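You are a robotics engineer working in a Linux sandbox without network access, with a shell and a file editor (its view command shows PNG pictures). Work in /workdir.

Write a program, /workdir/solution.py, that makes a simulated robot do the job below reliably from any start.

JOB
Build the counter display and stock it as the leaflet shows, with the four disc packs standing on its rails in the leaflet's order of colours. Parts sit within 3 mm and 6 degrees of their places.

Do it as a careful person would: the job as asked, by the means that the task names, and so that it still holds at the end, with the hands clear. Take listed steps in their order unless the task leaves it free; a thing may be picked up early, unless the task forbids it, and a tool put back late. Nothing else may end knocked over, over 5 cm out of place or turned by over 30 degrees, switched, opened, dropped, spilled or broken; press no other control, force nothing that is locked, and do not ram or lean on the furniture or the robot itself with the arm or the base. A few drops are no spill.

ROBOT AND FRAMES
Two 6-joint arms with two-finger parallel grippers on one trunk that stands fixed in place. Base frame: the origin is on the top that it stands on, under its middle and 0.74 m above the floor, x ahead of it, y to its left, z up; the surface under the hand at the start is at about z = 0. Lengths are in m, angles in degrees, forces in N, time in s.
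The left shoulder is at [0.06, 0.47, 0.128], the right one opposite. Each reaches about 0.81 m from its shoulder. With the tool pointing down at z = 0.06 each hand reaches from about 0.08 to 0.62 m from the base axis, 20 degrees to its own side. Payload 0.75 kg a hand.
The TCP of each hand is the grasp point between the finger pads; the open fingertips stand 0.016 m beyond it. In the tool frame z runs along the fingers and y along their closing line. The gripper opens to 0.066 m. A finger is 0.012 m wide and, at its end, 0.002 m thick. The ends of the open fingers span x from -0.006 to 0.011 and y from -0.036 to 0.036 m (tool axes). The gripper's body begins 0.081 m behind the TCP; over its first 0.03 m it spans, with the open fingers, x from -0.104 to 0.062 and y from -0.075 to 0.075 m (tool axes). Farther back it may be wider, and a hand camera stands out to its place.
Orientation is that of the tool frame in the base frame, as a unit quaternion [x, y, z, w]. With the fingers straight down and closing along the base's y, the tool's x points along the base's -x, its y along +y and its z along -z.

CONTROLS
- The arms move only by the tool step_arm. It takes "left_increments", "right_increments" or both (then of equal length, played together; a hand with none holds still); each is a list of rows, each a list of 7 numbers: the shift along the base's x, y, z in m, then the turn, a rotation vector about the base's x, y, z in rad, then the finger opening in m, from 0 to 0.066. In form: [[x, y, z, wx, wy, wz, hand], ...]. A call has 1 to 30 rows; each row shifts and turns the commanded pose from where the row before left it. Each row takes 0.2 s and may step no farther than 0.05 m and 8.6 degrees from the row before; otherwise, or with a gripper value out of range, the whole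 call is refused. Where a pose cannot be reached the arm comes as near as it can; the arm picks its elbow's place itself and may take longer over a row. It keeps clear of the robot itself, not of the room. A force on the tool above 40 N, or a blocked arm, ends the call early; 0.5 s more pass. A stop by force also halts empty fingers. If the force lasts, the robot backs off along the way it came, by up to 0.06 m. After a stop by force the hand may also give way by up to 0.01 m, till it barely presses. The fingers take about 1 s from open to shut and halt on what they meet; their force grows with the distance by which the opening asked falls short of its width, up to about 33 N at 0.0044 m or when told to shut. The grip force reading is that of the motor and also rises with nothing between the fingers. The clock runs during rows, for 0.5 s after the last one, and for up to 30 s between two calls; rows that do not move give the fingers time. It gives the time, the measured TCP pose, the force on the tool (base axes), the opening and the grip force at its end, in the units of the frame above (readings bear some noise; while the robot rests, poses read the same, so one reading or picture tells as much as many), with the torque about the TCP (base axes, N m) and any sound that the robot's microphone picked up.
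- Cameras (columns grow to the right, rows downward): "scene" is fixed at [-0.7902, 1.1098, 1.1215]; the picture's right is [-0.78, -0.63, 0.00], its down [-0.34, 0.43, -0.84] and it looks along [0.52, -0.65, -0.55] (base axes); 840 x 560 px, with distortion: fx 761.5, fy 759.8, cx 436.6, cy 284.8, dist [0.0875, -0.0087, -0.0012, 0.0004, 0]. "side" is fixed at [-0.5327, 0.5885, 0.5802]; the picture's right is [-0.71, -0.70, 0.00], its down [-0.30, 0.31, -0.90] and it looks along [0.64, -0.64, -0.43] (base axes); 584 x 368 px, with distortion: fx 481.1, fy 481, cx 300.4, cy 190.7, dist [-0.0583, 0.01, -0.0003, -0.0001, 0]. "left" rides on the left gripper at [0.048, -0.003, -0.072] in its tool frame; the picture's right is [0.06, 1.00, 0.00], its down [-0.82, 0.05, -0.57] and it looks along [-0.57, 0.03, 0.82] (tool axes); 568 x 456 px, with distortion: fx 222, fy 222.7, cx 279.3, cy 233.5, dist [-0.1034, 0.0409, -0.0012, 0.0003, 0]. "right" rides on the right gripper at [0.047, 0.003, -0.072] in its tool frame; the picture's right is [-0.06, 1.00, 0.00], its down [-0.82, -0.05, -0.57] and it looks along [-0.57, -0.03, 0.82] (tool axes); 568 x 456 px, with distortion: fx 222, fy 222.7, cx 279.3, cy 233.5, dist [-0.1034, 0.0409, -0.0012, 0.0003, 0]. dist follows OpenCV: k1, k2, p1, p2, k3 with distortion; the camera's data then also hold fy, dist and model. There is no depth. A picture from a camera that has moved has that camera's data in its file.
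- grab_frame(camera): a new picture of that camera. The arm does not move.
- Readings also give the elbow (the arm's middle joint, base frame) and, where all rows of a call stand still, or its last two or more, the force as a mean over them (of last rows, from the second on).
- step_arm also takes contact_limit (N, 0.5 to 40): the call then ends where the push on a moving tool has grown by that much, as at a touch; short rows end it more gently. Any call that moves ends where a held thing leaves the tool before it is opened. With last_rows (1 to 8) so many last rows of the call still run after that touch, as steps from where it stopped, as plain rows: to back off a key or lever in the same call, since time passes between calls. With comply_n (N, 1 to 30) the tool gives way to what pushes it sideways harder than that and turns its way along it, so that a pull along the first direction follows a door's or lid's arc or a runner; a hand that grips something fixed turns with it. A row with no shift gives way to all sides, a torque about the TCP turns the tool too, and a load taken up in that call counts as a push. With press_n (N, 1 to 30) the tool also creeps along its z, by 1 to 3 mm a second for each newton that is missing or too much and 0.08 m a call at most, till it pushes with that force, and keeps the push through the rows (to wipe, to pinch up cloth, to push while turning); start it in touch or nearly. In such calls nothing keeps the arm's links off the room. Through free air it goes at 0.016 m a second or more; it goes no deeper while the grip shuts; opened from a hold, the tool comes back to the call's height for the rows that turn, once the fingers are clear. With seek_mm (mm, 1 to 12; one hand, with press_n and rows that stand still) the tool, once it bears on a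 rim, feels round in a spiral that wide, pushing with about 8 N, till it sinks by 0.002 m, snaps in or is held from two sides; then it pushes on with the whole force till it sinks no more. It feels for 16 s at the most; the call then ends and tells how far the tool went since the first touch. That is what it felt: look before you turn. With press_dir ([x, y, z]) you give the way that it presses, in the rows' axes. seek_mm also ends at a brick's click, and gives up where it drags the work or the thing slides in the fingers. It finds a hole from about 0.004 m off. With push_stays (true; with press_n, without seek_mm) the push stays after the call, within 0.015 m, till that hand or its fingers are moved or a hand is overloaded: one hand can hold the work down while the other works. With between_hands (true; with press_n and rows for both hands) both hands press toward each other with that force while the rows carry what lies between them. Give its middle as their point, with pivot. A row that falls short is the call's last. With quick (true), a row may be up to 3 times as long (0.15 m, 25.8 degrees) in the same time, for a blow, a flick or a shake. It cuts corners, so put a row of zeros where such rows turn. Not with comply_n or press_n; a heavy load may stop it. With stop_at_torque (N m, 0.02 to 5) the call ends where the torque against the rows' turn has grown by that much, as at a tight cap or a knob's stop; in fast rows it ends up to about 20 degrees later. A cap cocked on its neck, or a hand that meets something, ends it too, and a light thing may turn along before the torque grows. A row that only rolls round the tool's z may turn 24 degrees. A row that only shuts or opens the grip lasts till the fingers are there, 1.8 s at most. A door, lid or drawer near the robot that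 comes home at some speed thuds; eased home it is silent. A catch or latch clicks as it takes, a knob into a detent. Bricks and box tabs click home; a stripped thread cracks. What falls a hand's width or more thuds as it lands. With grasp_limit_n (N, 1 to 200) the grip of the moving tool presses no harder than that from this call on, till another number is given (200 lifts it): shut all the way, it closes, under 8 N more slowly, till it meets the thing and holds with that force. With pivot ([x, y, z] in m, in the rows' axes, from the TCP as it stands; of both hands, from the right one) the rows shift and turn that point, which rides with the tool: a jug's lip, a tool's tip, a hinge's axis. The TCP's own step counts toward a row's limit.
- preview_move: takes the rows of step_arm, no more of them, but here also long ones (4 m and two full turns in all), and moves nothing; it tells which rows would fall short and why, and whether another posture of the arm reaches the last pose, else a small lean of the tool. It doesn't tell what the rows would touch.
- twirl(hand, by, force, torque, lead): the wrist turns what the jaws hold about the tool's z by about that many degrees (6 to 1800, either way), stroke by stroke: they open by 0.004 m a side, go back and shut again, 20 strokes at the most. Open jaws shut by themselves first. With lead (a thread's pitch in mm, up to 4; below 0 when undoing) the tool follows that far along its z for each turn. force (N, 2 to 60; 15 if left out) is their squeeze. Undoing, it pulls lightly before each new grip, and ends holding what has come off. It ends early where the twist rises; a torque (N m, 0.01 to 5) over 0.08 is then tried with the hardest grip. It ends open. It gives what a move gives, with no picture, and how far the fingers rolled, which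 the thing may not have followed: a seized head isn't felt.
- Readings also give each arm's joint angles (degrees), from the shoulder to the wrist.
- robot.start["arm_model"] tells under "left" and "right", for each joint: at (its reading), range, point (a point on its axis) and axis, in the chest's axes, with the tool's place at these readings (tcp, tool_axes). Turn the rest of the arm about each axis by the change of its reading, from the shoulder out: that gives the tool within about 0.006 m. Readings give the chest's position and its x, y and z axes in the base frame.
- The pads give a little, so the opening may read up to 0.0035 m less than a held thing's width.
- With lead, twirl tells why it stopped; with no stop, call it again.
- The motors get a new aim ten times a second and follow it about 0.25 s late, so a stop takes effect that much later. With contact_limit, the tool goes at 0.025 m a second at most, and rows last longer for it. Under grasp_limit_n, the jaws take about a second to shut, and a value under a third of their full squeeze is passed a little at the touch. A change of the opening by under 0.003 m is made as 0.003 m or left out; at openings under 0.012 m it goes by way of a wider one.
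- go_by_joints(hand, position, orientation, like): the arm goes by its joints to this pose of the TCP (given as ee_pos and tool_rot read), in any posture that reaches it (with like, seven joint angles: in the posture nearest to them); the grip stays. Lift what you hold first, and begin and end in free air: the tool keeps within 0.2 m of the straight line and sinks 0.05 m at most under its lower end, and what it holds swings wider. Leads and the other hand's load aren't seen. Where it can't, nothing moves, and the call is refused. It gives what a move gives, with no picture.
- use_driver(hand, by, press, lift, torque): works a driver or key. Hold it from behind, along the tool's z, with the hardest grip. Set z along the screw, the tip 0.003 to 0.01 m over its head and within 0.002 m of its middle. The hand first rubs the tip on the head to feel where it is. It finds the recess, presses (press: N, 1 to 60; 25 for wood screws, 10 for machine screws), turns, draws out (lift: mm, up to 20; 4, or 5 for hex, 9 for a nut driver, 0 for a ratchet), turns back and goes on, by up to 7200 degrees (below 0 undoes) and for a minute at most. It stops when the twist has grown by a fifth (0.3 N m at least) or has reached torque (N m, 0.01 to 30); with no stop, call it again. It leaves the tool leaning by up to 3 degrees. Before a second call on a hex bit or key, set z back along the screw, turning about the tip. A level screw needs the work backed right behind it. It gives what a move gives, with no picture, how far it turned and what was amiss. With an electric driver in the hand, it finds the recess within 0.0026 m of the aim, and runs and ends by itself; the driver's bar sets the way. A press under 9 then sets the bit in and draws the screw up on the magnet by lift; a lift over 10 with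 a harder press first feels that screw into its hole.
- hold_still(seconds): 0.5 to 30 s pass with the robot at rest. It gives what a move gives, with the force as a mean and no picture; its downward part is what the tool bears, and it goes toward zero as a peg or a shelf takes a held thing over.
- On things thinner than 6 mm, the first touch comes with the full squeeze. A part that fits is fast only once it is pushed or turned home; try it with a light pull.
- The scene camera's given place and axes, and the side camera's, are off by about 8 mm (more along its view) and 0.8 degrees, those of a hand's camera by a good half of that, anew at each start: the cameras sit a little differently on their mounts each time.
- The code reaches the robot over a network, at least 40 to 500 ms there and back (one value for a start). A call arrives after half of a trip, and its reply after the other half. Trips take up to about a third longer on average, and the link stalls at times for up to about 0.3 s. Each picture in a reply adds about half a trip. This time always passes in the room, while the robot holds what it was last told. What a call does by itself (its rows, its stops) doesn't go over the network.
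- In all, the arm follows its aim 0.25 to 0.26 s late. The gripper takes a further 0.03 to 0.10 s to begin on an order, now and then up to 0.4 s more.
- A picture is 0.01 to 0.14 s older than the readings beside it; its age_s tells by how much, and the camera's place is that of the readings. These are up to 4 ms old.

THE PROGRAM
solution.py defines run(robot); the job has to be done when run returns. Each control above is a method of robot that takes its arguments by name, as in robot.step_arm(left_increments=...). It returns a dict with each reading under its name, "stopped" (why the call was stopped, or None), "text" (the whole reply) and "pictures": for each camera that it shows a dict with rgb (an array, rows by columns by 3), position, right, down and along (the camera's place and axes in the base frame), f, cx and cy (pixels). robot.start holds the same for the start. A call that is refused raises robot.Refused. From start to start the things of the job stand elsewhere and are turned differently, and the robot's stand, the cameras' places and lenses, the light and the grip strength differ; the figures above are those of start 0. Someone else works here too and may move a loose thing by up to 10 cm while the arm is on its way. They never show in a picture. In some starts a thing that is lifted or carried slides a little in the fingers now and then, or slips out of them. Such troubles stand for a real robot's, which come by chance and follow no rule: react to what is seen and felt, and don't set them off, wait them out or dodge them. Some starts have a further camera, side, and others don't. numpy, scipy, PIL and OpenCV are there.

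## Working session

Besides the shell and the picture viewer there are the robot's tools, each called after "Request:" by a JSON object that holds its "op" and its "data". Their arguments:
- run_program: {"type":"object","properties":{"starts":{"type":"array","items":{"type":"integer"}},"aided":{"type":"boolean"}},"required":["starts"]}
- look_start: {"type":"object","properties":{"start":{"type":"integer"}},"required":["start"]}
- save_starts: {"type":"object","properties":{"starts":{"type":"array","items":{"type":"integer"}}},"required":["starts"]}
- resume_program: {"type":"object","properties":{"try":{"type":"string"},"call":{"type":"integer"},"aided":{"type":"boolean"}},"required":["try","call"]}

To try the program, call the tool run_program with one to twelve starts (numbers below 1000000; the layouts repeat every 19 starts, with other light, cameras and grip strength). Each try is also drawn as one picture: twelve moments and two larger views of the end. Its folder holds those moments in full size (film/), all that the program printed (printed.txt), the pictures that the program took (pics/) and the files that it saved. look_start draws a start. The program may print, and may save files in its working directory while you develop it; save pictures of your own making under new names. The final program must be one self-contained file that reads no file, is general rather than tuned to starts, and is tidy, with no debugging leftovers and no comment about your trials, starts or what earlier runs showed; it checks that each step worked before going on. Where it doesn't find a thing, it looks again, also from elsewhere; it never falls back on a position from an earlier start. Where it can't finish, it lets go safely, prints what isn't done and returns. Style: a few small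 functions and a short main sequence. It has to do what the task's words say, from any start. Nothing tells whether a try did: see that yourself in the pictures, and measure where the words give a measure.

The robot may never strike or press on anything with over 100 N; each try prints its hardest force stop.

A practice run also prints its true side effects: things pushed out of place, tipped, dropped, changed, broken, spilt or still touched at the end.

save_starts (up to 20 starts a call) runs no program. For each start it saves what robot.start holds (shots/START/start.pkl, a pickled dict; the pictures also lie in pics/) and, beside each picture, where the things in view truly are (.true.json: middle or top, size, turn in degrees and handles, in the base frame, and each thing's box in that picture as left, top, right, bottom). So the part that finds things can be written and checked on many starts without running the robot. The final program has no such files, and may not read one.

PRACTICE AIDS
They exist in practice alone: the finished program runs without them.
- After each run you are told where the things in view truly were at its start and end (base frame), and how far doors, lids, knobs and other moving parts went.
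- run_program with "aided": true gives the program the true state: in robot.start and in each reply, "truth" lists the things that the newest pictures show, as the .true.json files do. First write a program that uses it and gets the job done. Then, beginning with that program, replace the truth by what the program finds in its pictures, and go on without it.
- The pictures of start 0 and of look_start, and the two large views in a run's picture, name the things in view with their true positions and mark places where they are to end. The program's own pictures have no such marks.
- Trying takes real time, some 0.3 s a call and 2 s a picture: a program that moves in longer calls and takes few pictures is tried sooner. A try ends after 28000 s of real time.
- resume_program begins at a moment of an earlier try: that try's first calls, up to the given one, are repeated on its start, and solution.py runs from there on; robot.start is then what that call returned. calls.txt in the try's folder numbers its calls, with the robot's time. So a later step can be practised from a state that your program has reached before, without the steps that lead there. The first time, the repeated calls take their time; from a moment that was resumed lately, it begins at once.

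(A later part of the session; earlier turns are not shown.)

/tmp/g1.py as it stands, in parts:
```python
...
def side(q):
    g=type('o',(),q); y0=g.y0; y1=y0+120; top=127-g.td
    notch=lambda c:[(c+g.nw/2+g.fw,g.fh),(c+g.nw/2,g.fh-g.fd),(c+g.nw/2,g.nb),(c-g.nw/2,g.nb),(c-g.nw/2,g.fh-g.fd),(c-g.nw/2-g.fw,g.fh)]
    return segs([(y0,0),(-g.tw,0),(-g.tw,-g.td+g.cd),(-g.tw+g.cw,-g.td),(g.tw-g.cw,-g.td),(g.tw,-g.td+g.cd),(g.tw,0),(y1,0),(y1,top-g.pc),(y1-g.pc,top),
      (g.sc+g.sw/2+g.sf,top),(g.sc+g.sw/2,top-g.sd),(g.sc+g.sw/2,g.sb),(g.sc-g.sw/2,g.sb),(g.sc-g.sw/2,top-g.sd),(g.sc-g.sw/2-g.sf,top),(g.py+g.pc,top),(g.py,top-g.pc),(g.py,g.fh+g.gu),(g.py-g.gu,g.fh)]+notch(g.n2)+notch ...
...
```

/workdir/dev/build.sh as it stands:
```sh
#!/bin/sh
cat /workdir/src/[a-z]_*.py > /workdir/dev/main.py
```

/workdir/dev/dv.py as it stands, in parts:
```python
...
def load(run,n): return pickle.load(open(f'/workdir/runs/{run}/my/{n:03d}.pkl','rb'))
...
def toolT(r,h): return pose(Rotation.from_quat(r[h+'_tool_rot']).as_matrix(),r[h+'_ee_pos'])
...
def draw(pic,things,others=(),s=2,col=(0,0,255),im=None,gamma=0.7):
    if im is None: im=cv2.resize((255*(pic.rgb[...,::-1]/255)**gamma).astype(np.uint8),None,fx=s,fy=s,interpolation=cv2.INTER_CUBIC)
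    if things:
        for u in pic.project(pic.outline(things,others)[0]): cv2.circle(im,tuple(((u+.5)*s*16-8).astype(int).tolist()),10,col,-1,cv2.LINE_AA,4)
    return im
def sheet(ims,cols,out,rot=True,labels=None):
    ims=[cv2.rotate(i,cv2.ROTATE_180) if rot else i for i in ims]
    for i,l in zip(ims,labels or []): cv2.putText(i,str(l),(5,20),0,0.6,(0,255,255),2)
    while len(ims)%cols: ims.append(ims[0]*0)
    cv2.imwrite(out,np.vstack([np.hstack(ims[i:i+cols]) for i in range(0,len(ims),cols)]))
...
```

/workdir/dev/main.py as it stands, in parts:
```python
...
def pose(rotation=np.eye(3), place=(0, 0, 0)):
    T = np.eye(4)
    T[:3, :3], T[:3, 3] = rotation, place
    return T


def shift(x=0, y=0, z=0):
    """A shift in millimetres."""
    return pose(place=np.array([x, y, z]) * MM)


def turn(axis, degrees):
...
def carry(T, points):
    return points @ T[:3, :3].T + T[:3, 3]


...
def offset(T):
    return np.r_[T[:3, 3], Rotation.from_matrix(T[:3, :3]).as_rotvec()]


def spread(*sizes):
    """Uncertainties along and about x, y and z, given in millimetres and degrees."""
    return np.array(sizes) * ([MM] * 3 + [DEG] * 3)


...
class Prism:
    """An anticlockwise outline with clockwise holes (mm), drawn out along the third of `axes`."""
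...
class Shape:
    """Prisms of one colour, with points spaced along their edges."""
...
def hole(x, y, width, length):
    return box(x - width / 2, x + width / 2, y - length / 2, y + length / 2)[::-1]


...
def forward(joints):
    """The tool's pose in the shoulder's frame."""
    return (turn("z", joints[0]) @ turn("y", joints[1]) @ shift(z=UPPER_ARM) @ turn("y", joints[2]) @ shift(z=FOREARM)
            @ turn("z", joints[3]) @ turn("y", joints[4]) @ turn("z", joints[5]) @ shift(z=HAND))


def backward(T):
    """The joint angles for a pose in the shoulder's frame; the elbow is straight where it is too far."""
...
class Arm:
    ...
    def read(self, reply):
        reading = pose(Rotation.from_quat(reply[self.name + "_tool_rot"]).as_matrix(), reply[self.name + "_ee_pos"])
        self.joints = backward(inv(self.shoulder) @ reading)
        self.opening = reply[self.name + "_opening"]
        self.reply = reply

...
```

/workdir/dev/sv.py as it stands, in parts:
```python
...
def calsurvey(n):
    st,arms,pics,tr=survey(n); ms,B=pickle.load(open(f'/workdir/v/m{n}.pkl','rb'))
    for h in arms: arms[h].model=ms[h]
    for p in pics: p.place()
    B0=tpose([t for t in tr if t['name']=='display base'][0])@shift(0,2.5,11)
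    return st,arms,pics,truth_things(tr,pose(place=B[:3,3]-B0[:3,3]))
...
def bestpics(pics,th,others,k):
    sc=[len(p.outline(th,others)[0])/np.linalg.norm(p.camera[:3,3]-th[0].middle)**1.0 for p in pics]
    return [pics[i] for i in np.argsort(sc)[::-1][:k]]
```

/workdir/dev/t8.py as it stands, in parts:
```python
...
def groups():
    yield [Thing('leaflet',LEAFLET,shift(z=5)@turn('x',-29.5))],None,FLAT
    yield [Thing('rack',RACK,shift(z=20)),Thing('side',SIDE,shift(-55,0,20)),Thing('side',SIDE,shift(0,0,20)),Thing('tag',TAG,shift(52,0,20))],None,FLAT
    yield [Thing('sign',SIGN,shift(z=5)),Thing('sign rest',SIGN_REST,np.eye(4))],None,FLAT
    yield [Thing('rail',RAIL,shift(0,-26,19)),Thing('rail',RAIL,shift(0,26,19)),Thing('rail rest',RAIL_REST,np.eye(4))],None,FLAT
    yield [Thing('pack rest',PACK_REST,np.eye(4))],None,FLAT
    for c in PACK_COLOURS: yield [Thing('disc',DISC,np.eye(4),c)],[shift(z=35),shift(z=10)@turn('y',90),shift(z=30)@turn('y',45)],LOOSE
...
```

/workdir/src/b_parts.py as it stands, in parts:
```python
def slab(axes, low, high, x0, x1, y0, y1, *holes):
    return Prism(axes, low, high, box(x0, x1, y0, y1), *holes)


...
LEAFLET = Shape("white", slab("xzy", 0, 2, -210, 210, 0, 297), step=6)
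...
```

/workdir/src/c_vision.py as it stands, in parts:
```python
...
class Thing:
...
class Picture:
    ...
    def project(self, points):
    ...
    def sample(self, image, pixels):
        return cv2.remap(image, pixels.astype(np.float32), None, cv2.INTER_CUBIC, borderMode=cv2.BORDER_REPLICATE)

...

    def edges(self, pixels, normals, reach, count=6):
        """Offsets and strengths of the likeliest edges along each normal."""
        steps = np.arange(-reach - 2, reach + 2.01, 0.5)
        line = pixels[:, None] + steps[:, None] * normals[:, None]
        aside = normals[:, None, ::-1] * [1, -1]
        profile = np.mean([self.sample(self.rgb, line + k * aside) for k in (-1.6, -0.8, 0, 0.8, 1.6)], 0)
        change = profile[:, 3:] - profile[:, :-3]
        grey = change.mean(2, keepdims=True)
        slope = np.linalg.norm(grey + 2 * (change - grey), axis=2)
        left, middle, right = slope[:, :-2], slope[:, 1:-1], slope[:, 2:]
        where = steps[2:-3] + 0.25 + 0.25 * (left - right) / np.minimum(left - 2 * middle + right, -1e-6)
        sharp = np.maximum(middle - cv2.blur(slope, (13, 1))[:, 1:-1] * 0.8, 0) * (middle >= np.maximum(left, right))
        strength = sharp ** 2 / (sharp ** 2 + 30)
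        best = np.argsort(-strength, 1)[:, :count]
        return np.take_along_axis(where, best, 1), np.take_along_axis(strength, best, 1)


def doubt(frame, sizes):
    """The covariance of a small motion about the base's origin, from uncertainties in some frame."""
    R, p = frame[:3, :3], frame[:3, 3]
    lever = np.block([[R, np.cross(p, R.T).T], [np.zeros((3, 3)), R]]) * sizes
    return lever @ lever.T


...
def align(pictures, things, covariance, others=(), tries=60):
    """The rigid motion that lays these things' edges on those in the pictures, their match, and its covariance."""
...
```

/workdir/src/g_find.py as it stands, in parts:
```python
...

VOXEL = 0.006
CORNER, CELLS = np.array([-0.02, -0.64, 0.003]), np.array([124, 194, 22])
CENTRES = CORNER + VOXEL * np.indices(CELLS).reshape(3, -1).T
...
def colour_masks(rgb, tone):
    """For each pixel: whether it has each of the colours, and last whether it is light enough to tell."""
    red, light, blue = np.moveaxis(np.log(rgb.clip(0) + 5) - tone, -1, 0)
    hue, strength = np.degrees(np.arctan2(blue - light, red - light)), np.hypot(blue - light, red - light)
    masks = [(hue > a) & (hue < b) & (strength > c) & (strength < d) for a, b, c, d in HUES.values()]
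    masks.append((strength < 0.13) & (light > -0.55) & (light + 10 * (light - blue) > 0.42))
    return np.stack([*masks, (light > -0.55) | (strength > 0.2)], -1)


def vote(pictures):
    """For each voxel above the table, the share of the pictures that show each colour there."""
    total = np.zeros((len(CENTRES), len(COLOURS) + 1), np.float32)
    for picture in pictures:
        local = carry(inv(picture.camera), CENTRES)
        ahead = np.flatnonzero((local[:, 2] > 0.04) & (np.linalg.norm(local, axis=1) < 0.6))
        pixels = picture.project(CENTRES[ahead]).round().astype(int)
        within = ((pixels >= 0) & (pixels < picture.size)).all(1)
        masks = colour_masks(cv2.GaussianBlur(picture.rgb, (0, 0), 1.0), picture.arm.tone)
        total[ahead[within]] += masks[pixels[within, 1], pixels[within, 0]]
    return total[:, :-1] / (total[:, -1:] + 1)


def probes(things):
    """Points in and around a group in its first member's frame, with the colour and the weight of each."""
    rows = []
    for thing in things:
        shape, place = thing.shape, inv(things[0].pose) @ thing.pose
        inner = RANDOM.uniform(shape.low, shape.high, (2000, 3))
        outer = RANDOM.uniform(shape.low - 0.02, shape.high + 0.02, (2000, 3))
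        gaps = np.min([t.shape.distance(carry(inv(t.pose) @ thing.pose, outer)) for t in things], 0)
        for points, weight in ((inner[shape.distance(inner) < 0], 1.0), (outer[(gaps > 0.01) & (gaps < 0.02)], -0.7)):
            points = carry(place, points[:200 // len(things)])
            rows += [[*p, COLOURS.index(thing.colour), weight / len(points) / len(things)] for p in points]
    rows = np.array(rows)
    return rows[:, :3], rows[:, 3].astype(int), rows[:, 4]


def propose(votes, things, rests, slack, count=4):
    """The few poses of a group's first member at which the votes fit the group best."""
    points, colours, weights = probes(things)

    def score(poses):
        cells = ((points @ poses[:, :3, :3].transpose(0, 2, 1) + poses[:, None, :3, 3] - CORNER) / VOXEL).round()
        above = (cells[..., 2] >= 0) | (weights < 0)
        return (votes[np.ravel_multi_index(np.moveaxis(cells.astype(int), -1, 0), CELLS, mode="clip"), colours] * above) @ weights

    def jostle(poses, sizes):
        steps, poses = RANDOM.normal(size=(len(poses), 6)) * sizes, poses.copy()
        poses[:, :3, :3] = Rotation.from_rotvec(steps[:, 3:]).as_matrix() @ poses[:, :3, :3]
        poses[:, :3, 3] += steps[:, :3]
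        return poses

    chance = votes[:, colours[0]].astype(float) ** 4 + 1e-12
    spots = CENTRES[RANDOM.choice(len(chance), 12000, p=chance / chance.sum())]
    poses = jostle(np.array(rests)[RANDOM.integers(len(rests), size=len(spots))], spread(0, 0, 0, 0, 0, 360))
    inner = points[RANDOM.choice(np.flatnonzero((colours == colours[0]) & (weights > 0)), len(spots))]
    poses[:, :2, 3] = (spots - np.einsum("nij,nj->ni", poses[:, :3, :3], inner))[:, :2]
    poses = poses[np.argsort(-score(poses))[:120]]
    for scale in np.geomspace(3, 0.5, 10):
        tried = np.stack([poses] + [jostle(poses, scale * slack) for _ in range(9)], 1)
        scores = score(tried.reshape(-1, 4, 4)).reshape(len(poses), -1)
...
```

```bash
cd /workdir/dev && cat >> sv.py <<'EOF'
def rect(pic,F,xr,yr,s=4,grid=10,gamma=0.7):
    X,Y=np.meshgrid(np.arange(xr[0],xr[1],1/s),np.arange(yr[1],yr[0],-1/s))
    im=pic.sample(pic.rgb,pic.project(carry(F,np.stack([X,Y,0*X],-1)*MM)))[...,::-1]
    im=np.ascontiguousarray((255*(im.clip(0,255)/255)**gamma).astype(np.uint8))
    for x in range(-(-xr[0]//grid)*grid,xr[1],grid):
        if x%(2*grid)==0 or s*grid>35: cv2.putText(im,str(x),(int((x-xr[0])*s)-8,10),0,0.35,(0,0,255))
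        for y in range(-(-yr[0]//grid)*grid,yr[1],grid): cv2.circle(im,(int((x-xr[0])*s),int((yr[1]-y)*s)),1,(0,255,0),-1)
    for y in range(-(-yr[0]//grid)*grid,yr[1],grid): cv2.putText(im,str(y),(0,int((yr[1]-y)*s)+3),0,0.35,(0,0,255))
    return im
EOF
cat > t9.py <<'EOF'
from sv import *
ims=[];big=[]
for n in N:
  st,arms,pics,T=calsurvey(n); t=[t for t in T if t.name=='leaflet'][0]; o=[u for u in T if u is not t]
  P=bestpics(pics,[t],o,8); m,match,_=align(P,[t],doubt(t.pose,spread(3,3,3,1,1,1)),o); print(n,round(match,2),(offset(inv(t.pose)@m@t.pose)/spread(1,1,1,1,1,1)).round(1)); t.pose=m@t.pose; print(t.pose[2].round(4))
  pan=Thing('p',Shape(None,slab('xzy',-1,0,110,200,30,90),step=2),t.pose)
  p=bestpics(pics,[pan],o,1)[0]; ims.append(rect(p,t.pose@turn('x',90),(95,215),(20,100),s=4))
  if n in(19,33): big.append(rect(P[0],t.pose@turn('x',90),(-240,240),(-10,310),s=2,grid=20))
sheet(ims,4,'../v/b.png',rot=False,labels=N); sheet(big,2,'../v/c.png',rot=False)
cv2.imwrite('../v/a.png',np.vstack([cv2.imread('../v/b.png'),cv2.imread('../v/c.png')]))
EOF
python t9.py
```

```text
19 0.8 [-1.1  0.2 -0.2  0.3 -0.2  0. ]
[ 0.0025 -0.4878  0.8729  0.0052]
20 0.72 [ 0.2  1.4 -0.7  0.7  0.4 -0.6]
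[-0.0004 -0.4819  0.8762  0.0042]
22 0.64 [ 0.1  1.  -0.7 -0.3  0.  -0.3]
[ 0.002  -0.4967  0.8679  0.0044]
23 0.76 [-0.4  1.7 -0.3  0.8 -0.  -0.2]
[ 0.0015 -0.4808  0.8768  0.0044]
24 0.78 [-3.6  0.8 -0.7  0.5 -0.2  0.4]
[ 0.0006 -0.4855  0.8742  0.0044]
25 0.71 [-0.1  0.  -1.2  0.7  0.5 -0.9]
[-0.0007 -0.4825  0.8759  0.0044]
28 0.82 [-1.6  0.3  0.1  0.4 -0.2  0.3]
[ 0.0011 -0.4864  0.8737  0.0054]
30 0.76 [-0.9  0.4  0.6  0.2 -0.1  0.2]
[ 0.0004 -0.4891  0.8722  0.0058]
31 0.78 [-3.5  0.7 -0.   0.3 -0.1 -0.2]
[ 0.0041 -0.4874  0.8732  0.0051]
33 0.78 [-1.   1.2  0.5  0.2 -0.1 -0.1]
[ 0.0023 -0.4901  0.8717  0.0054]
37 0.75 [ 1.9  0.1  0.  -0.3 -0.2  0.1]
[ 0.0015 -0.4968  0.8679  0.0055]
```

View /workdir/v/a.png

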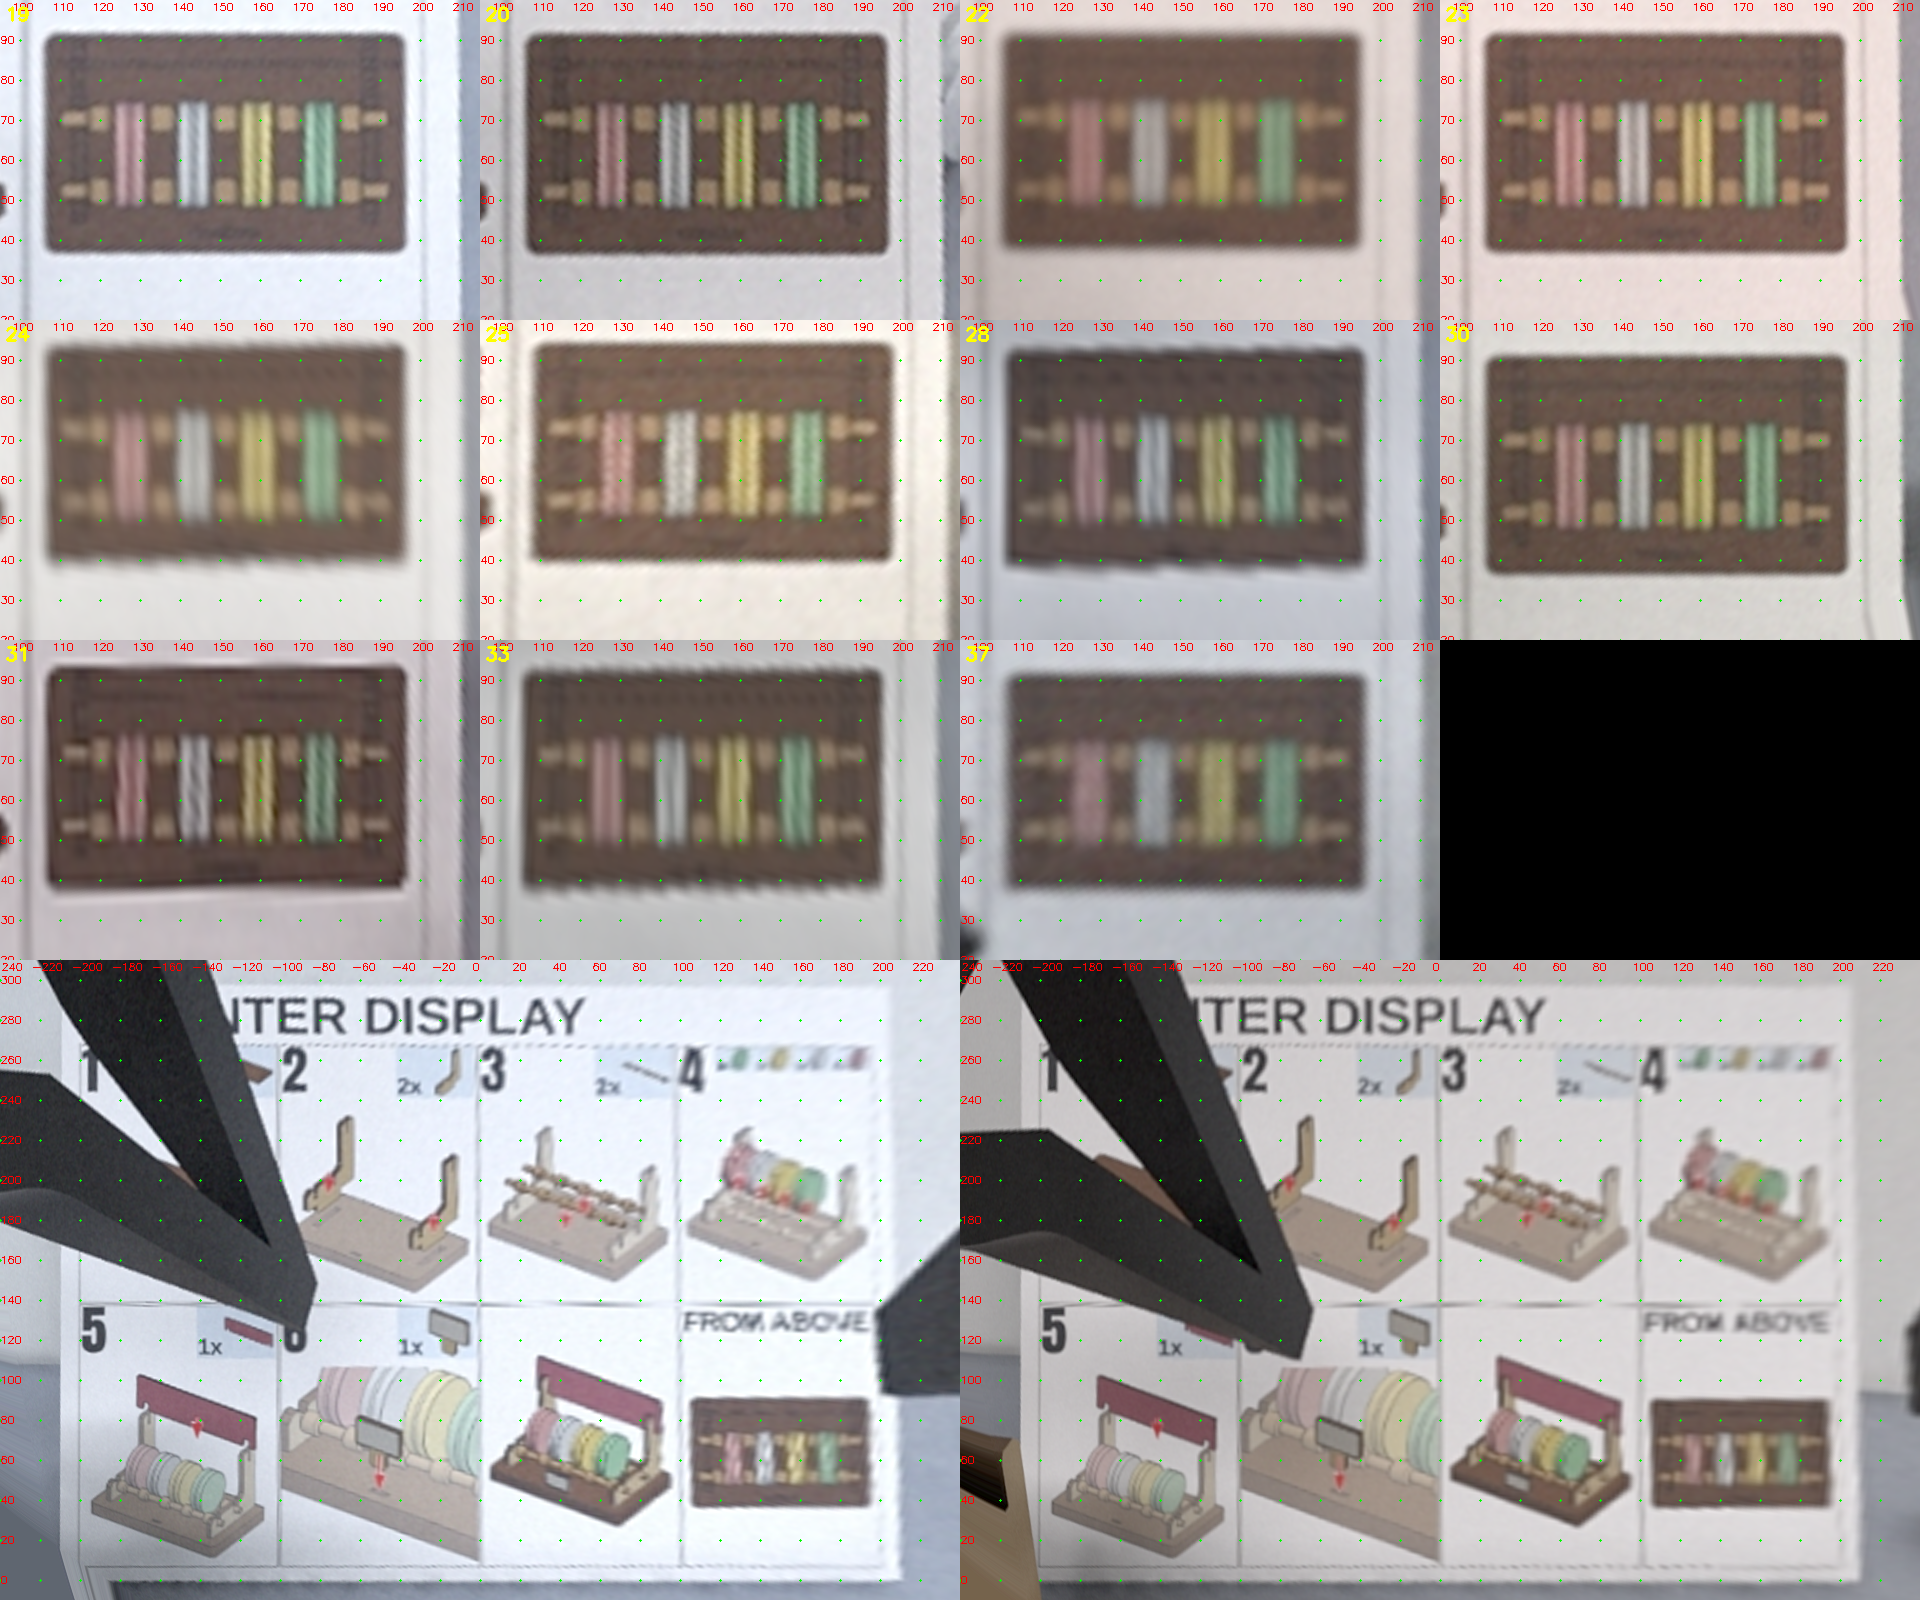

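```bash
cd /workdir && python - <<'EOF'
s=open('src/b_parts.py').read()
s=s.replace('''POLE =''','''STRIPES = 151.5 + 15.6 * (np.arange(4) - 1.5)
PLAN = Shape("walnut", slab("xzy", -0.4, -0.3, 106.5, 196.5, 37.5, 92, *[hole(x, 62, 7.5, 26) for x in STRIPES]))
POLE =''')
open('src/b_parts.py','w').write(s)
s=open('src/g_find.py').read()
s=s.replace('''outer)) for t in things], 0)''','''outer))
                       for t in things if t.colour == thing.colour], 0)''')
s=s.replace("return total[:, :-1] / (total[:, -1:] + 1)","return (total[:, :-1] / (total[:, -1:] + 1)) ** POW")
s=s.replace(".astype(float) ** 4",".astype(float) ** (4 / POW)").replace("VOXEL = 0.006","POW = 3\nVOXEL = 0.006")
open('src/g_find.py','w').write(s)
s=open('dev/t8.py').read()
s=s.replace("yield [Thing('leaflet',LEAFLET,shift(z=5)@turn('x',-29.5))]","yield [Thing('plan',PLAN,shift(z=5)@turn('x',-29.3)),Thing('leaflet',LEAFLET,shift(z=5)@turn('x',-29.3))]")
s=s.replace("        t=min(","        g=g[1:] if g[0].name=='plan' else g\n        t=min(").replace('e>3','e>7')
open('dev/t8.py','w').write(s)
EOF
dev/build.sh; cd dev; export OMP_NUM_THREADS=1 OPENBLAS_NUM_THREADS=1; python t8.py 19 20 22 23 24 25 > /tmp/a & python t8.py 28 30 31 33 37 > /tmp/b; wait; cat /tmp/a /tmp/b | sed 's/np.float64//g; s/np.float32//g; s/[()]//g' | grep -E '^[0-9]|plan|rack|!!!'
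```

```text
19
    plan [0.56, 0.32, 0.44, 0.22, 0.43, 0.31, 0.33, 0.26]
      !!! leaflet white 967.3 7.5 [0.569, -0.002, 0.133] 0 [ 0.042 -0.827  0.133]
    rack [0.48, 0.28, 0.48, 0.77, 0.47, 0.29, 0.47, 0.24]
      !!! disc white 421.2 87.8 [0.1, -0.127, 0.035] 0 [0.472 0.067 0.029]
20
    plan [2.06, 0.19, 2.01, 0.18, 2.01, 0.18, 2.01, 0.22]
      !!! leaflet white 704.8 71.2 [0.548, 0.022, 0.133] 0 [0.035 0.531 0.133]
    rack [0.46, 0.76, 0.45, 0.27, 0.44, 0.29, 0.43, 0.25]
      !!! rail beech 882.7 7.0 [0.222, -0.29, 0.019] 11 [0.124 0.588 0.018]
      !!! disc white 214.8 85.9 [0.374, -0.215, 0.04] 1 [ 0.457 -0.018  0.024]
22
    plan [0.76, 0.09, 0.72, 0.08, 0.65, 0.08, 0.64, 0.09]
      !!! leaflet white 699.3 17.0 [0.566, 0.034, 0.133] 0 [0.095 0.57  0.134]
    rack [0.45, 0.66, 0.44, 0.61, 0.42, 0.23, 0.39, 0.2]
      !!! sign maroon 619.3 36.5 [0.218, 0.317, 0.035] 0 [ 0.36  -0.287  0.034]
23
    plan [0.26, 0.15, 0.26, 0.15, 0.26, 0.14, 0.25, 0.15]
      !!! leaflet white 142.3 54.5 [0.559, -0.019, 0.133] 0 [0.482 0.113 0.134]
    rack [0.47, 0.74, 0.45, 0.76, 0.43, 0.26, 0.42, 0.18]
      !!! disc white 237.2 88.3 [0.46, -0.367, 0.035] 0 [ 0.461 -0.13   0.036]
24
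    plan [0.33, 0.8, 0.25, 0.08, 0.25, 0.08, 0.24, 0.07]
    rack [0.43, 0.22, 0.42, 0.27, 0.41, 0.69, 0.41, 0.26]
      !!! sign maroon 602.3 13.9 [0.256, 0.268, 0.035] 0 [ 0.407 -0.314  0.034]
      !!! pack rest beech 33.8 0.2 [0.394, -0.276, 0.007] 0 [ 0.397 -0.24   0.005]
25
    plan [2.05, 0.21, 1.93, 0.3, 1.31, 0.27, 1.27, 0.2]
      !!! leaflet white 581.5 85.8 [0.621, -0.005, 0.133] 0 [0.088 0.278 0.137]
    rack [0.46, 0.23, 0.46, 0.6, 0.44, 0.61, 0.43, 0.24]
28
    plan [0.39, 0.85, 0.3, 0.81, 0.27, 0.5, 0.26, 0.11]
    rack [0.46, 0.76, 0.43, 0.32, 0.43, 0.77, 0.42, 0.26]
30
    plan [0.37, 0.31, 0.34, 0.28, 0.28, 0.77, 0.26, 0.77]
    rack [0.5, 0.24, 0.42, 0.68, 0.42, 0.68, 0.39, 0.2]
31
    plan [0.35, 0.85, 0.25, 0.08, 0.25, 0.22, 0.25, 0.11]
    rack [0.5, 0.49, 0.49, 0.71, 0.47, 0.72, 0.44, 0.2]
33
    plan [12.41, 0.21, 11.53, 0.22, 11.39, 0.13, 10.19, 0.14]
      !!! leaflet white 904.5 88.6 [0.605, 0.019, 0.133] 0 [-0.208  0.46   0.134]
    rack [0.51, 0.42, 0.49, 0.72, 0.43, 0.25, 0.42, 0.2]
      !!! rail beech 691.8 79.2 [0.208, -0.22, 0.019] 11 [0.026 0.448 0.02 ]
37
    plan [0.35, 0.87, 0.23, 0.1, 0.23, 0.25, 0.23, 0.13]
    rack [0.5, 0.64, 0.49, 0.64, 0.46, 0.2, 0.44, 0.19]
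```

```bash
cd /workdir && python - <<'EOF'
s=open('src/g_find.py').read()
s=s.replace('''    return np.stack([*masks, (light > -0.55) | (strength > 0.2)], -1)''','''    telling = (light > -0.55) | (strength > 0.2)
    return np.stack([*masks, telling], -1) & telling[..., None]''')
s=s.replace("POW = 3","POW = 2").replace("count=4):","count=6):")
open('src/g_find.py','w').write(s)
EOF
dev/build.sh; cd dev; export OMP_NUM_THREADS=1 OPENBLAS_NUM_THREADS=1; python t8.py 19 20 22 23 24 25 > /tmp/a & python t8.py 28 30 31 33 37 > /tmp/b; wait; cat /tmp/a /tmp/b | sed 's/np.float64//g; s/np.float32//g; s/[()]//g' | grep -E '^[0-9]|plan|rack|sign|!!!'
```

```text
19
    plan [0.36, 0.82, 0.24, 0.13, 0.24, 0.14, 0.24, 0.12, 0.24, 0.12, 0.24, 0.09]
    rack [0.48, 0.28, 0.45, 0.77, 0.43, 0.24, 0.41, 0.22, 0.4, 0.24, 0.4, 0.25]
    sign [0.37, 0.73, 0.36, 0.79, 0.34, 0.54, 0.31, 0.58, 0.29, 0.52, 0.27, 0.11]
      !!! disc white 408.3 67.8 [0.1, -0.127, 0.035] 0 [0.456 0.07  0.053]
20
    plan [0.38, 0.71, 0.33, 0.61, 0.3, 0.17, 0.3, 0.16, 0.3, 0.17, 0.3, 0.19]
    rack [0.49, 0.74, 0.46, 0.75, 0.45, 0.77, 0.44, 0.22, 0.43, 0.22, 0.43, 0.26]
    sign [0.38, 0.82, 0.34, 0.81, 0.33, 0.82, 0.3, 0.56, 0.29, 0.49, 0.25, 0.54]
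22
    plan [0.33, 0.79, 0.31, 0.1, 0.3, 0.11, 0.3, 0.1, 0.3, 0.1, 0.29, 0.09]
    rack [0.49, 0.66, 0.49, 0.66, 0.49, 0.66, 0.48, 0.66, 0.46, 0.21, 0.45, 0.2]
    sign [0.27, 0.21, 0.26, 0.6, 0.26, 0.14, 0.24, 0.65, 0.23, 0.44, 0.22, 0.31]
23
    plan [0.37, 0.81, 0.33, 0.15, 0.33, 0.17, 0.33, 0.17, 0.33, 0.15, 0.32, 0.16]
    rack [0.42, 0.76, 0.41, 0.18, 0.4, 0.76, 0.4, 0.23, 0.4, 0.39, 0.4, 0.29]
    sign [0.38, 0.81, 0.33, 0.64, 0.31, 0.61, 0.3, 0.25, 0.3, 0.21, 0.29, 0.58]
24
    plan [0.4, 0.76, 0.34, 0.81, 0.32, 0.39, 0.26, 0.33, 0.25, 0.07, 0.25, 0.1]
    rack [0.5, 0.77, 0.49, 0.7, 0.47, 0.26, 0.47, 0.25, 0.45, 0.21, 0.41, 0.24]
    sign [0.34, 0.72, 0.32, 0.52, 0.31, 0.71, 0.3, 0.48, 0.29, 0.19, 0.29, 0.49]
25
    plan [0.38, 0.82, 0.33, 0.8, 0.31, 0.6, 0.29, 0.16, 0.28, 0.16, 0.28, 0.15]
    rack [0.48, 0.61, 0.47, 0.54, 0.46, 0.25, 0.44, 0.27, 0.44, 0.27, 0.43, 0.24]
    sign [0.37, 0.57, 0.36, 0.58, 0.35, 0.45, 0.34, 0.47, 0.31, 0.43, 0.3, 0.4]
28
    plan [0.41, 0.85, 0.33, 0.58, 0.28, 0.45, 0.26, 0.11, 0.25, 0.11, 0.25, 0.09]
    rack [0.48, 0.49, 0.48, 0.77, 0.47, 0.78, 0.45, 0.22, 0.43, 0.23, 0.42, 0.19]
    sign [0.35, 0.78, 0.32, 0.53, 0.32, 0.77, 0.29, 0.51, 0.29, 0.56, 0.28, 0.19]
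30
    plan [0.38, 0.77, 0.28, 0.14, 0.27, 0.14, 0.27, 0.13, 0.27, 0.14, 0.27, 0.18]
    rack [0.5, 0.69, 0.48, 0.24, 0.47, 0.24, 0.46, 0.25, 0.45, 0.23, 0.44, 0.67]
    sign [0.36, 0.72, 0.35, 0.72, 0.34, 0.54, 0.32, 0.54, 0.29, 0.48, 0.28, 0.47]
31
    plan [0.36, 0.84, 0.29, 0.53, 0.26, 0.71, 0.25, 0.62, 0.25, 0.38, 0.24, 0.56]
    rack [0.48, 0.73, 0.48, 0.29, 0.43, 0.24, 0.4, 0.23, 0.4, 0.18, 0.38, 0.15]
    sign [0.38, 0.72, 0.36, 0.72, 0.35, 0.59, 0.31, 0.51, 0.29, 0.45, 0.27, 0.48]
33
    plan [0.41, 0.84, 0.29, 0.11, 0.29, 0.12, 0.29, 0.11, 0.28, 0.11, 0.28, 0.11]
    rack [0.51, 0.75, 0.51, 0.27, 0.5, 0.23, 0.49, 0.16, 0.49, 0.2, 0.48, 0.17]
    sign [0.35, 0.68, 0.33, 0.68, 0.32, 0.52, 0.29, 0.46, 0.29, 0.47, 0.28, 0.43]
37
    plan [0.38, 0.87, 0.34, 0.87, 0.28, 0.57, 0.24, 0.14, 0.24, 0.1, 0.24, 0.14]
    rack [0.51, 0.26, 0.49, 0.63, 0.43, 0.15, 0.42, 0.14, 0.41, 0.16, 0.41, 0.19]
    sign [0.29, 0.73, 0.27, 0.72, 0.24, 0.58, 0.23, 0.52, 0.23, 0.48, 0.22, 0.73]
```

```bash
cd /workdir/dev && cat > t10.py <<'EOF'
from sv import *
st,arms,pics,T=calsurvey(19)
P=Shape(None,Prism("xyz",0,40,arc(0,0,55,step=30)),Prism("xyz",40,700,arc(0,0,20,step=30)),step=8)
A=Shape(None,Prism("xyz",0,15,arc(0,0,110,22.5,382.5,45)),Prism("xyz",15,80,arc(0,0,70,step=30)),step=8)
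th=[Thing('p',P,np.eye(4)),Thing('a',A,shift(60,470)),Thing('a',A,shift(60,-470))]
ims=[draw(pics[k],th,s=1.15) for k in (14,15,33,13,28,31)]
sheet(ims,3,'../v/a.png')
print(st['text'][:200]); 
for l in open('../runs/011_start33/printed.txt'): print(l[:300])
EOF
python t10.py
```

```text
clock: 0.0
left_ee_pos: [0.3372, 0.1005, 0.2142]
left_tool_rot: [0.004, 1.0, 0.009, -0.007]
left_force: [0.9, 0.1, 0.1]
left_moment: [0.01, 0.01, -0.01]
left_opening: 0.066
left_grip_force: 0.1
left_j
  ! 80 None ["right hand out of reach, approached as far as the arm can: row 10 (row 10: the arm would meet the robot's body; short by 0.003 m and 4.0 degrees)"]

the right arm was stopped: None 29
```

View /workdir/v/a.png

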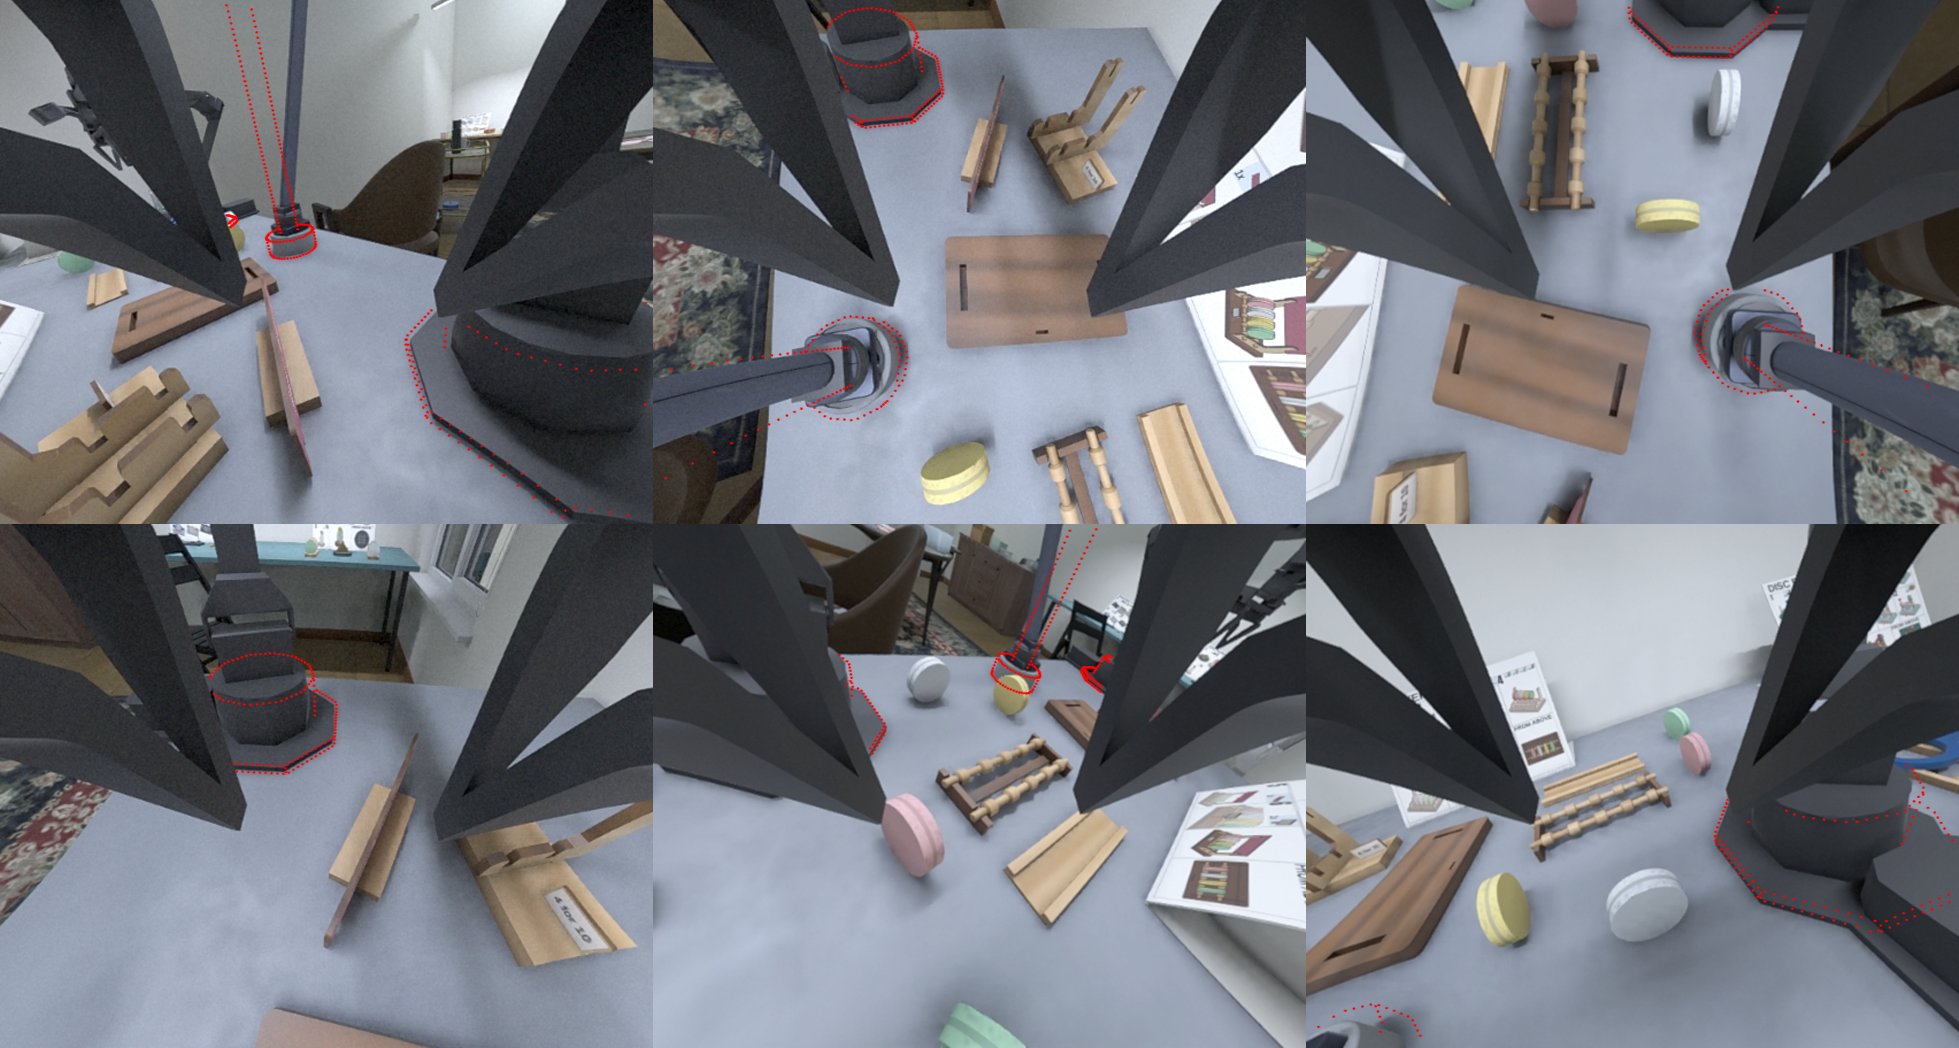

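View /workdir/start0/pics/000_scene.png

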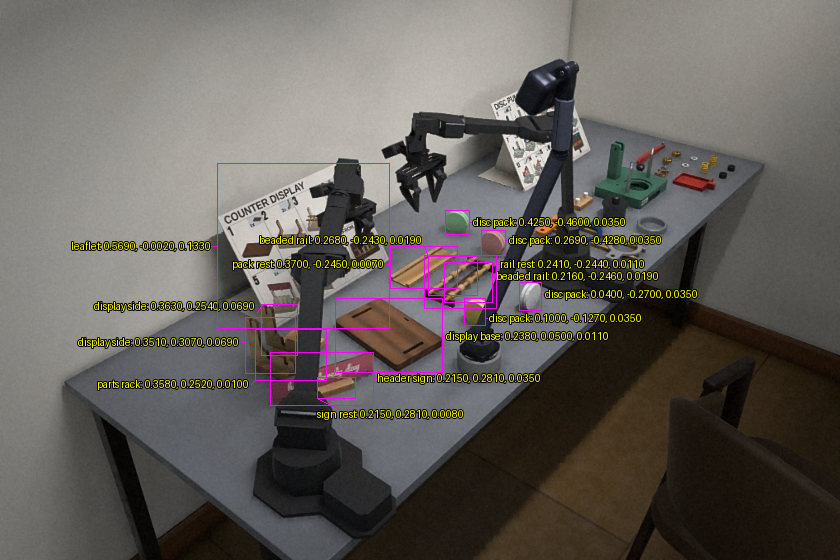

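```bash
cd /workdir/dev && cat > t11.py <<'EOF'
from sv import *
# sag model from survey logs
X=[]
for n in N:
    d=f'/workdir/runs/011_start{n}/'; st=pickle.load(open(d+'start.pkl','rb')); aim={h:toolT(st,h) for h in('left','right')}; side={h:np.zeros(6) for h in aim}
    sh={'left':shift(60,470,128),'right':shift(60,-470,128)}
    for l in open(d+'log.jsonl'):
        r=json.loads(l)
        if r['call']!='step_arm': continue
        if 'out of reach' in r['text']: break
        for h in aim:
            rows=r['args'].get(h+'_increments')
            if not rows: continue
            for row in rows:
                q0=backward(inv(sh[h])@aim[h]); aim[h]=pose(Rotation.from_rotvec(row[3:6]).as_matrix()@aim[h][:3,:3],aim[h][:3,3]+row[:3]); q1=backward(inv(sh[h])@aim[h])
                side[h]=np.clip(side[h]+(q1-q0)/PLAY,-1,1)
            if np.abs(np.array(rows[-1][:6])).max()<1e-9 and len(rows)>2:
                q=backward(inv(sh[h])@toolT(r,h)); T=forward(q); X.append(np.r_[q1-q,side[h],q,T[:3,2],n])
X=np.array(X); e,s,q=X[:,:6],X[:,6:12],X[:,12:18]; S=lambda a:np.sin(a*DEG)
rad=X[:,18]*np.cos(q[:,0]*DEG)+X[:,19]*S(q[:,0])
for j in range(6):
    A=np.c_[s[:,j],S(q[:,1]),S(q[:,1]+q[:,2]),rad,np.ones(len(X))]
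    c=np.linalg.lstsq(A,e[:,j],rcond=None)[0]; print(j,c.round(2),(e[:,j]-A@c).std().round(2),e[:,j].std().round(2))
print(len(X))
EOF
python t11.py
```

```text
0 [-0.07  0.43 -0.97 -0.82  0.99] 0.63 0.67
1 [  0.28  -1.4   11.56   0.16 -12.09] 0.8 0.98
2 [ -0.22   0.17 -40.83  -0.59  41.82] 1.3 1.52
3 [-0.06 -0.33  6.67  1.3  -6.66] 1.26 1.31
4 [ -0.39  -0.32  14.    -1.26 -15.63] 1.29 1.39
5 [-0.05  0.42 -4.61 -1.54  4.8 ] 1.2 1.26
437
```

```bash
cd /workdir/dev && cat >> t11.py <<'EOF'
print(np.c_[e,s,q][X[:,-1]==22].round(1))
EOF
python t11.py | tail -42
```

```text
5 [-0.05  0.42 -4.61 -1.54  4.8 ] 1.2 1.26
437
[[   1.5   -0.2    1.7   -1.2   -1.4    1.2   -1.    -1.     1.    -1.    -1.    -1.    13.2  -23.3  103.4    1.    98.2   -1.7]
 [   0.2   -0.6    2.4   -2.7   -2.7    2.9   -1.     1.     1.    -1.    -1.     1.   -52.8   16.    88.7  -21.    49.5 -163.3]
 [  -0.1    0.1   -0.7   -0.3    0.3    0.1   -1.     1.    -1.     1.     1.     1.   -83.1   46.2   34.1   19.1  106.9  -63.4]
 [  -0.5    0.9    0.3    1.    -0.3   -1.6   -1.     1.     1.     1.    -1.    -1.   -83.9   -2.3  108.4   28.6   53.5  -37.3]
 [  -0.1   -0.6    0.5    0.7   -0.9    0.7    1.     1.    -1.    -1.     1.     1.   -48.3   35.5   48.   -15.7  100.1   25.3]
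 [  -0.4   -1.     1.1    0.4   -2.     0.1    1.    -1.     1.    -1.    -1.     1.   -34.3    3.7   98.9  -31.2   65.5   63.9]
 [  -0.5   -1.     2.7    1.7   -3.3   -2.2   -1.     1.     1.     1.    -1.    -1.   -73.3   20.6   81.7   22.2   59.3  105.7]
 [  -0.1   -3.9    6.8   -0.7   -5.2   -1.    -1.     1.    -1.    -1.     1.     1.   -75.6   51.3   21.    19.1  103.8  158.4]
 [   0.7   -1.7    0.3   -0.9   -0.2   -0.1    1.    -1.     1.     1.    -1.    -1.   -69.8   41.7   39.9   31.9   82.9  -92.3]
 [   0.2   -0.7    0.2   -0.    -0.2    0.2    1.    -1.     1.    -1.    -1.     1.   -51.5   10.5   94.     9.4   31.8  -35.3]
 [   0.3   -0.3    0.1   -1.1   -1.1    0.1   -1.     1.    -1.     1.     1.    -1.   -60.5   16.9   76.8   25.9   84.5 -130.2]
 [  -1.3   -0.4    1.3    1.8   -2.7   -1.4    1.    -1.     1.    -1.    -1.     1.     3.5  -30.2  127.8  -24.5   54.4   73.6]
 [   1.1   -0.5    1.3   -1.8   -2.2    1.9   -1.     1.    -1.     1.     1.    -1.    -8.5  -16.3  106.1   -9.2   78.3 -164.2]
 [   0.3   -0.8    1.7   -0.4   -2.1    1.2    1.    -1.     1.    -1.     1.     1.    73.8  -24.1  125.1  -28.8   97.8  143.3]
 [   0.7   -0.4    1.    -1.2   -2.4    1.    -1.     1.    -1.     1.    -1.    -1.   -69.3    0.8   97.7   -0.9   84.8 -163.4]
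 [   0.8   -0.7    1.8   -0.5   -2.3    1.5    1.    -1.     1.    -1.     1.     1.    15.4  -10.9  114.   -26.6   97.3  150.8]
 [   0.4   -1.2    2.    -1.4   -2.8    0.9   -1.     1.    -1.     1.    -1.    -1.   -77.9   16.8   64.4   -5.9   79.6 -156.9]
 [   0.5   -2.4    4.3   -0.5   -4.2    1.9    1.     1.    -1.    -1.     1.     1.   -60.6   39.6   36.6  -17.6  100.2  154.8]
 [  -0.3   -0.1    1.5    0.8   -1.    -1.     1.    -1.     1.     1.    -1.    -1.   -14.4  -23.4  103.6   -0.6   97.8    0.5]
 [  -0.2   -0.2    1.5    0.7   -1.    -0.8    1.    -1.     1.     1.    -1.    -1.   -14.5  -23.4  103.6   -0.5   97.8    0.3]
 [  -0.3   -0.7    1.7    1.    -3.7   -1.2    1.     1.    -1.    -1.    -1.    -1.    64.7   18.6   73.    -3.1   62.6 -160.4]
 [  -0.1   -2.5    4.6    0.7   -4.5    1.1    1.     1.    -1.    -1.     1.     1.    76.8   50.3   25.6  -20.    98.6 -159.2]
 [   0.5   -1.5    1.    -1.3   -1.8    0.6   -1.    -1.     1.     1.    -1.     1.    47.    28.9   65.    21.3   83.7  -30.8]
 [   0.6   -0.9    2.6   -1.5   -2.3    1.1    1.     1.    -1.    -1.     1.     1.    79.9   47.8   25.7  -24.   112.8  -29.6]
 [   0.7    0.4   -0.    -1.3   -0.1    1.6    1.    -1.     1.    -1.    -1.     1.    81.6    5.5   98.5  -24.6   56.8   31.2]
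 [  -0.9    0.1    0.8    2.5   -2.6   -2.2   -1.     1.    -1.     1.    -1.     1.    66.7   13.    88.7   -1.    46.1  155.9]
 [  -1.     0.1    0.8    2.8   -2.6   -2.7   -1.     1.    -1.     1.    -1.     1.    66.8   13.    88.7   -1.4   46.   156.3]
 [  -0.3   -1.4    2.6    1.4   -3.2   -0.2    1.     1.    -1.    -1.     1.     1.    71.6   45.    33.4   -7.9   93.1  159.7]
 [  -0.3   -4.1    8.1   -0.2   -6.9    1.1   -1.     1.    -1.     1.     1.    -1.    51.8   38.3   26.6  -13.7   86.  -128.1]
 [   0.1   -0.8    0.1    0.5   -0.1    0.4    1.    -1.     1.    -1.    -1.     1.    79.6   26.1   65.5  -41.6   74.    98.6]
 [   0.1   -1.8    3.2   -1.7   -3.4    1.8   -1.    -1.     1.     1.    -1.    -1.    43.3   -3.3   94.5  -27.2   71.6  -88.5]
 [   0.2   -1.8    3.1   -1.7   -3.3    1.8   -1.    -1.     1.     1.    -1.    -1.    43.3   -3.3   94.5  -27.2   71.6  -88.5]
 [  -1.2   -0.4    1.1    1.9   -2.2   -1.3   -1.     1.    -1.     1.    -1.     1.    35.2    0.2   88.5   -4.4   67.   143. ]
 [  -0.9   -1.9    3.     1.1   -3.5   -1.5   -1.    -1.     1.     1.     1.    -1.    -5.    -6.8   92.9   10.7   90.2 -159.3]
 [  -1.2    0.8    1.2    0.5   -2.     0.4    1.    -1.     1.    -1.     1.     1.   112.7  -26.2  126.3  -27.4   98.5  122.1]
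 [  -1.3   -1.1    1.9    0.9   -3.3   -1.2   -1.     1.    -1.     1.    -1.    -1.    79.2  -11.3   94.    -8.9   89.8 -161. ]
 [  -1.    -0.1    1.6    0.9   -2.5    0.     1.     1.     1.    -1.     1.     1.   140.1   -9.9  108.   -26.    96.5  155.7]
 [  -0.2   -2.     3.7    0.7   -4.2   -0.7    1.     1.    -1.    -1.     1.     1.    69.4   43.    40.6   10.5   96.1 -154.3]
 [  -0.7   -1.4    2.4    2.3   -3.2   -1.8    1.    -1.     1.    -1.    -1.     1.    81.5    2.3   91.3    1.    56.6  162.6]
 [   1.    -0.2    1.5   -1.2   -1.     0.8   -1.    -1.     1.    -1.     1.    -1.    13.6  -23.4  103.6    1.    98.2   -1.3]]
```

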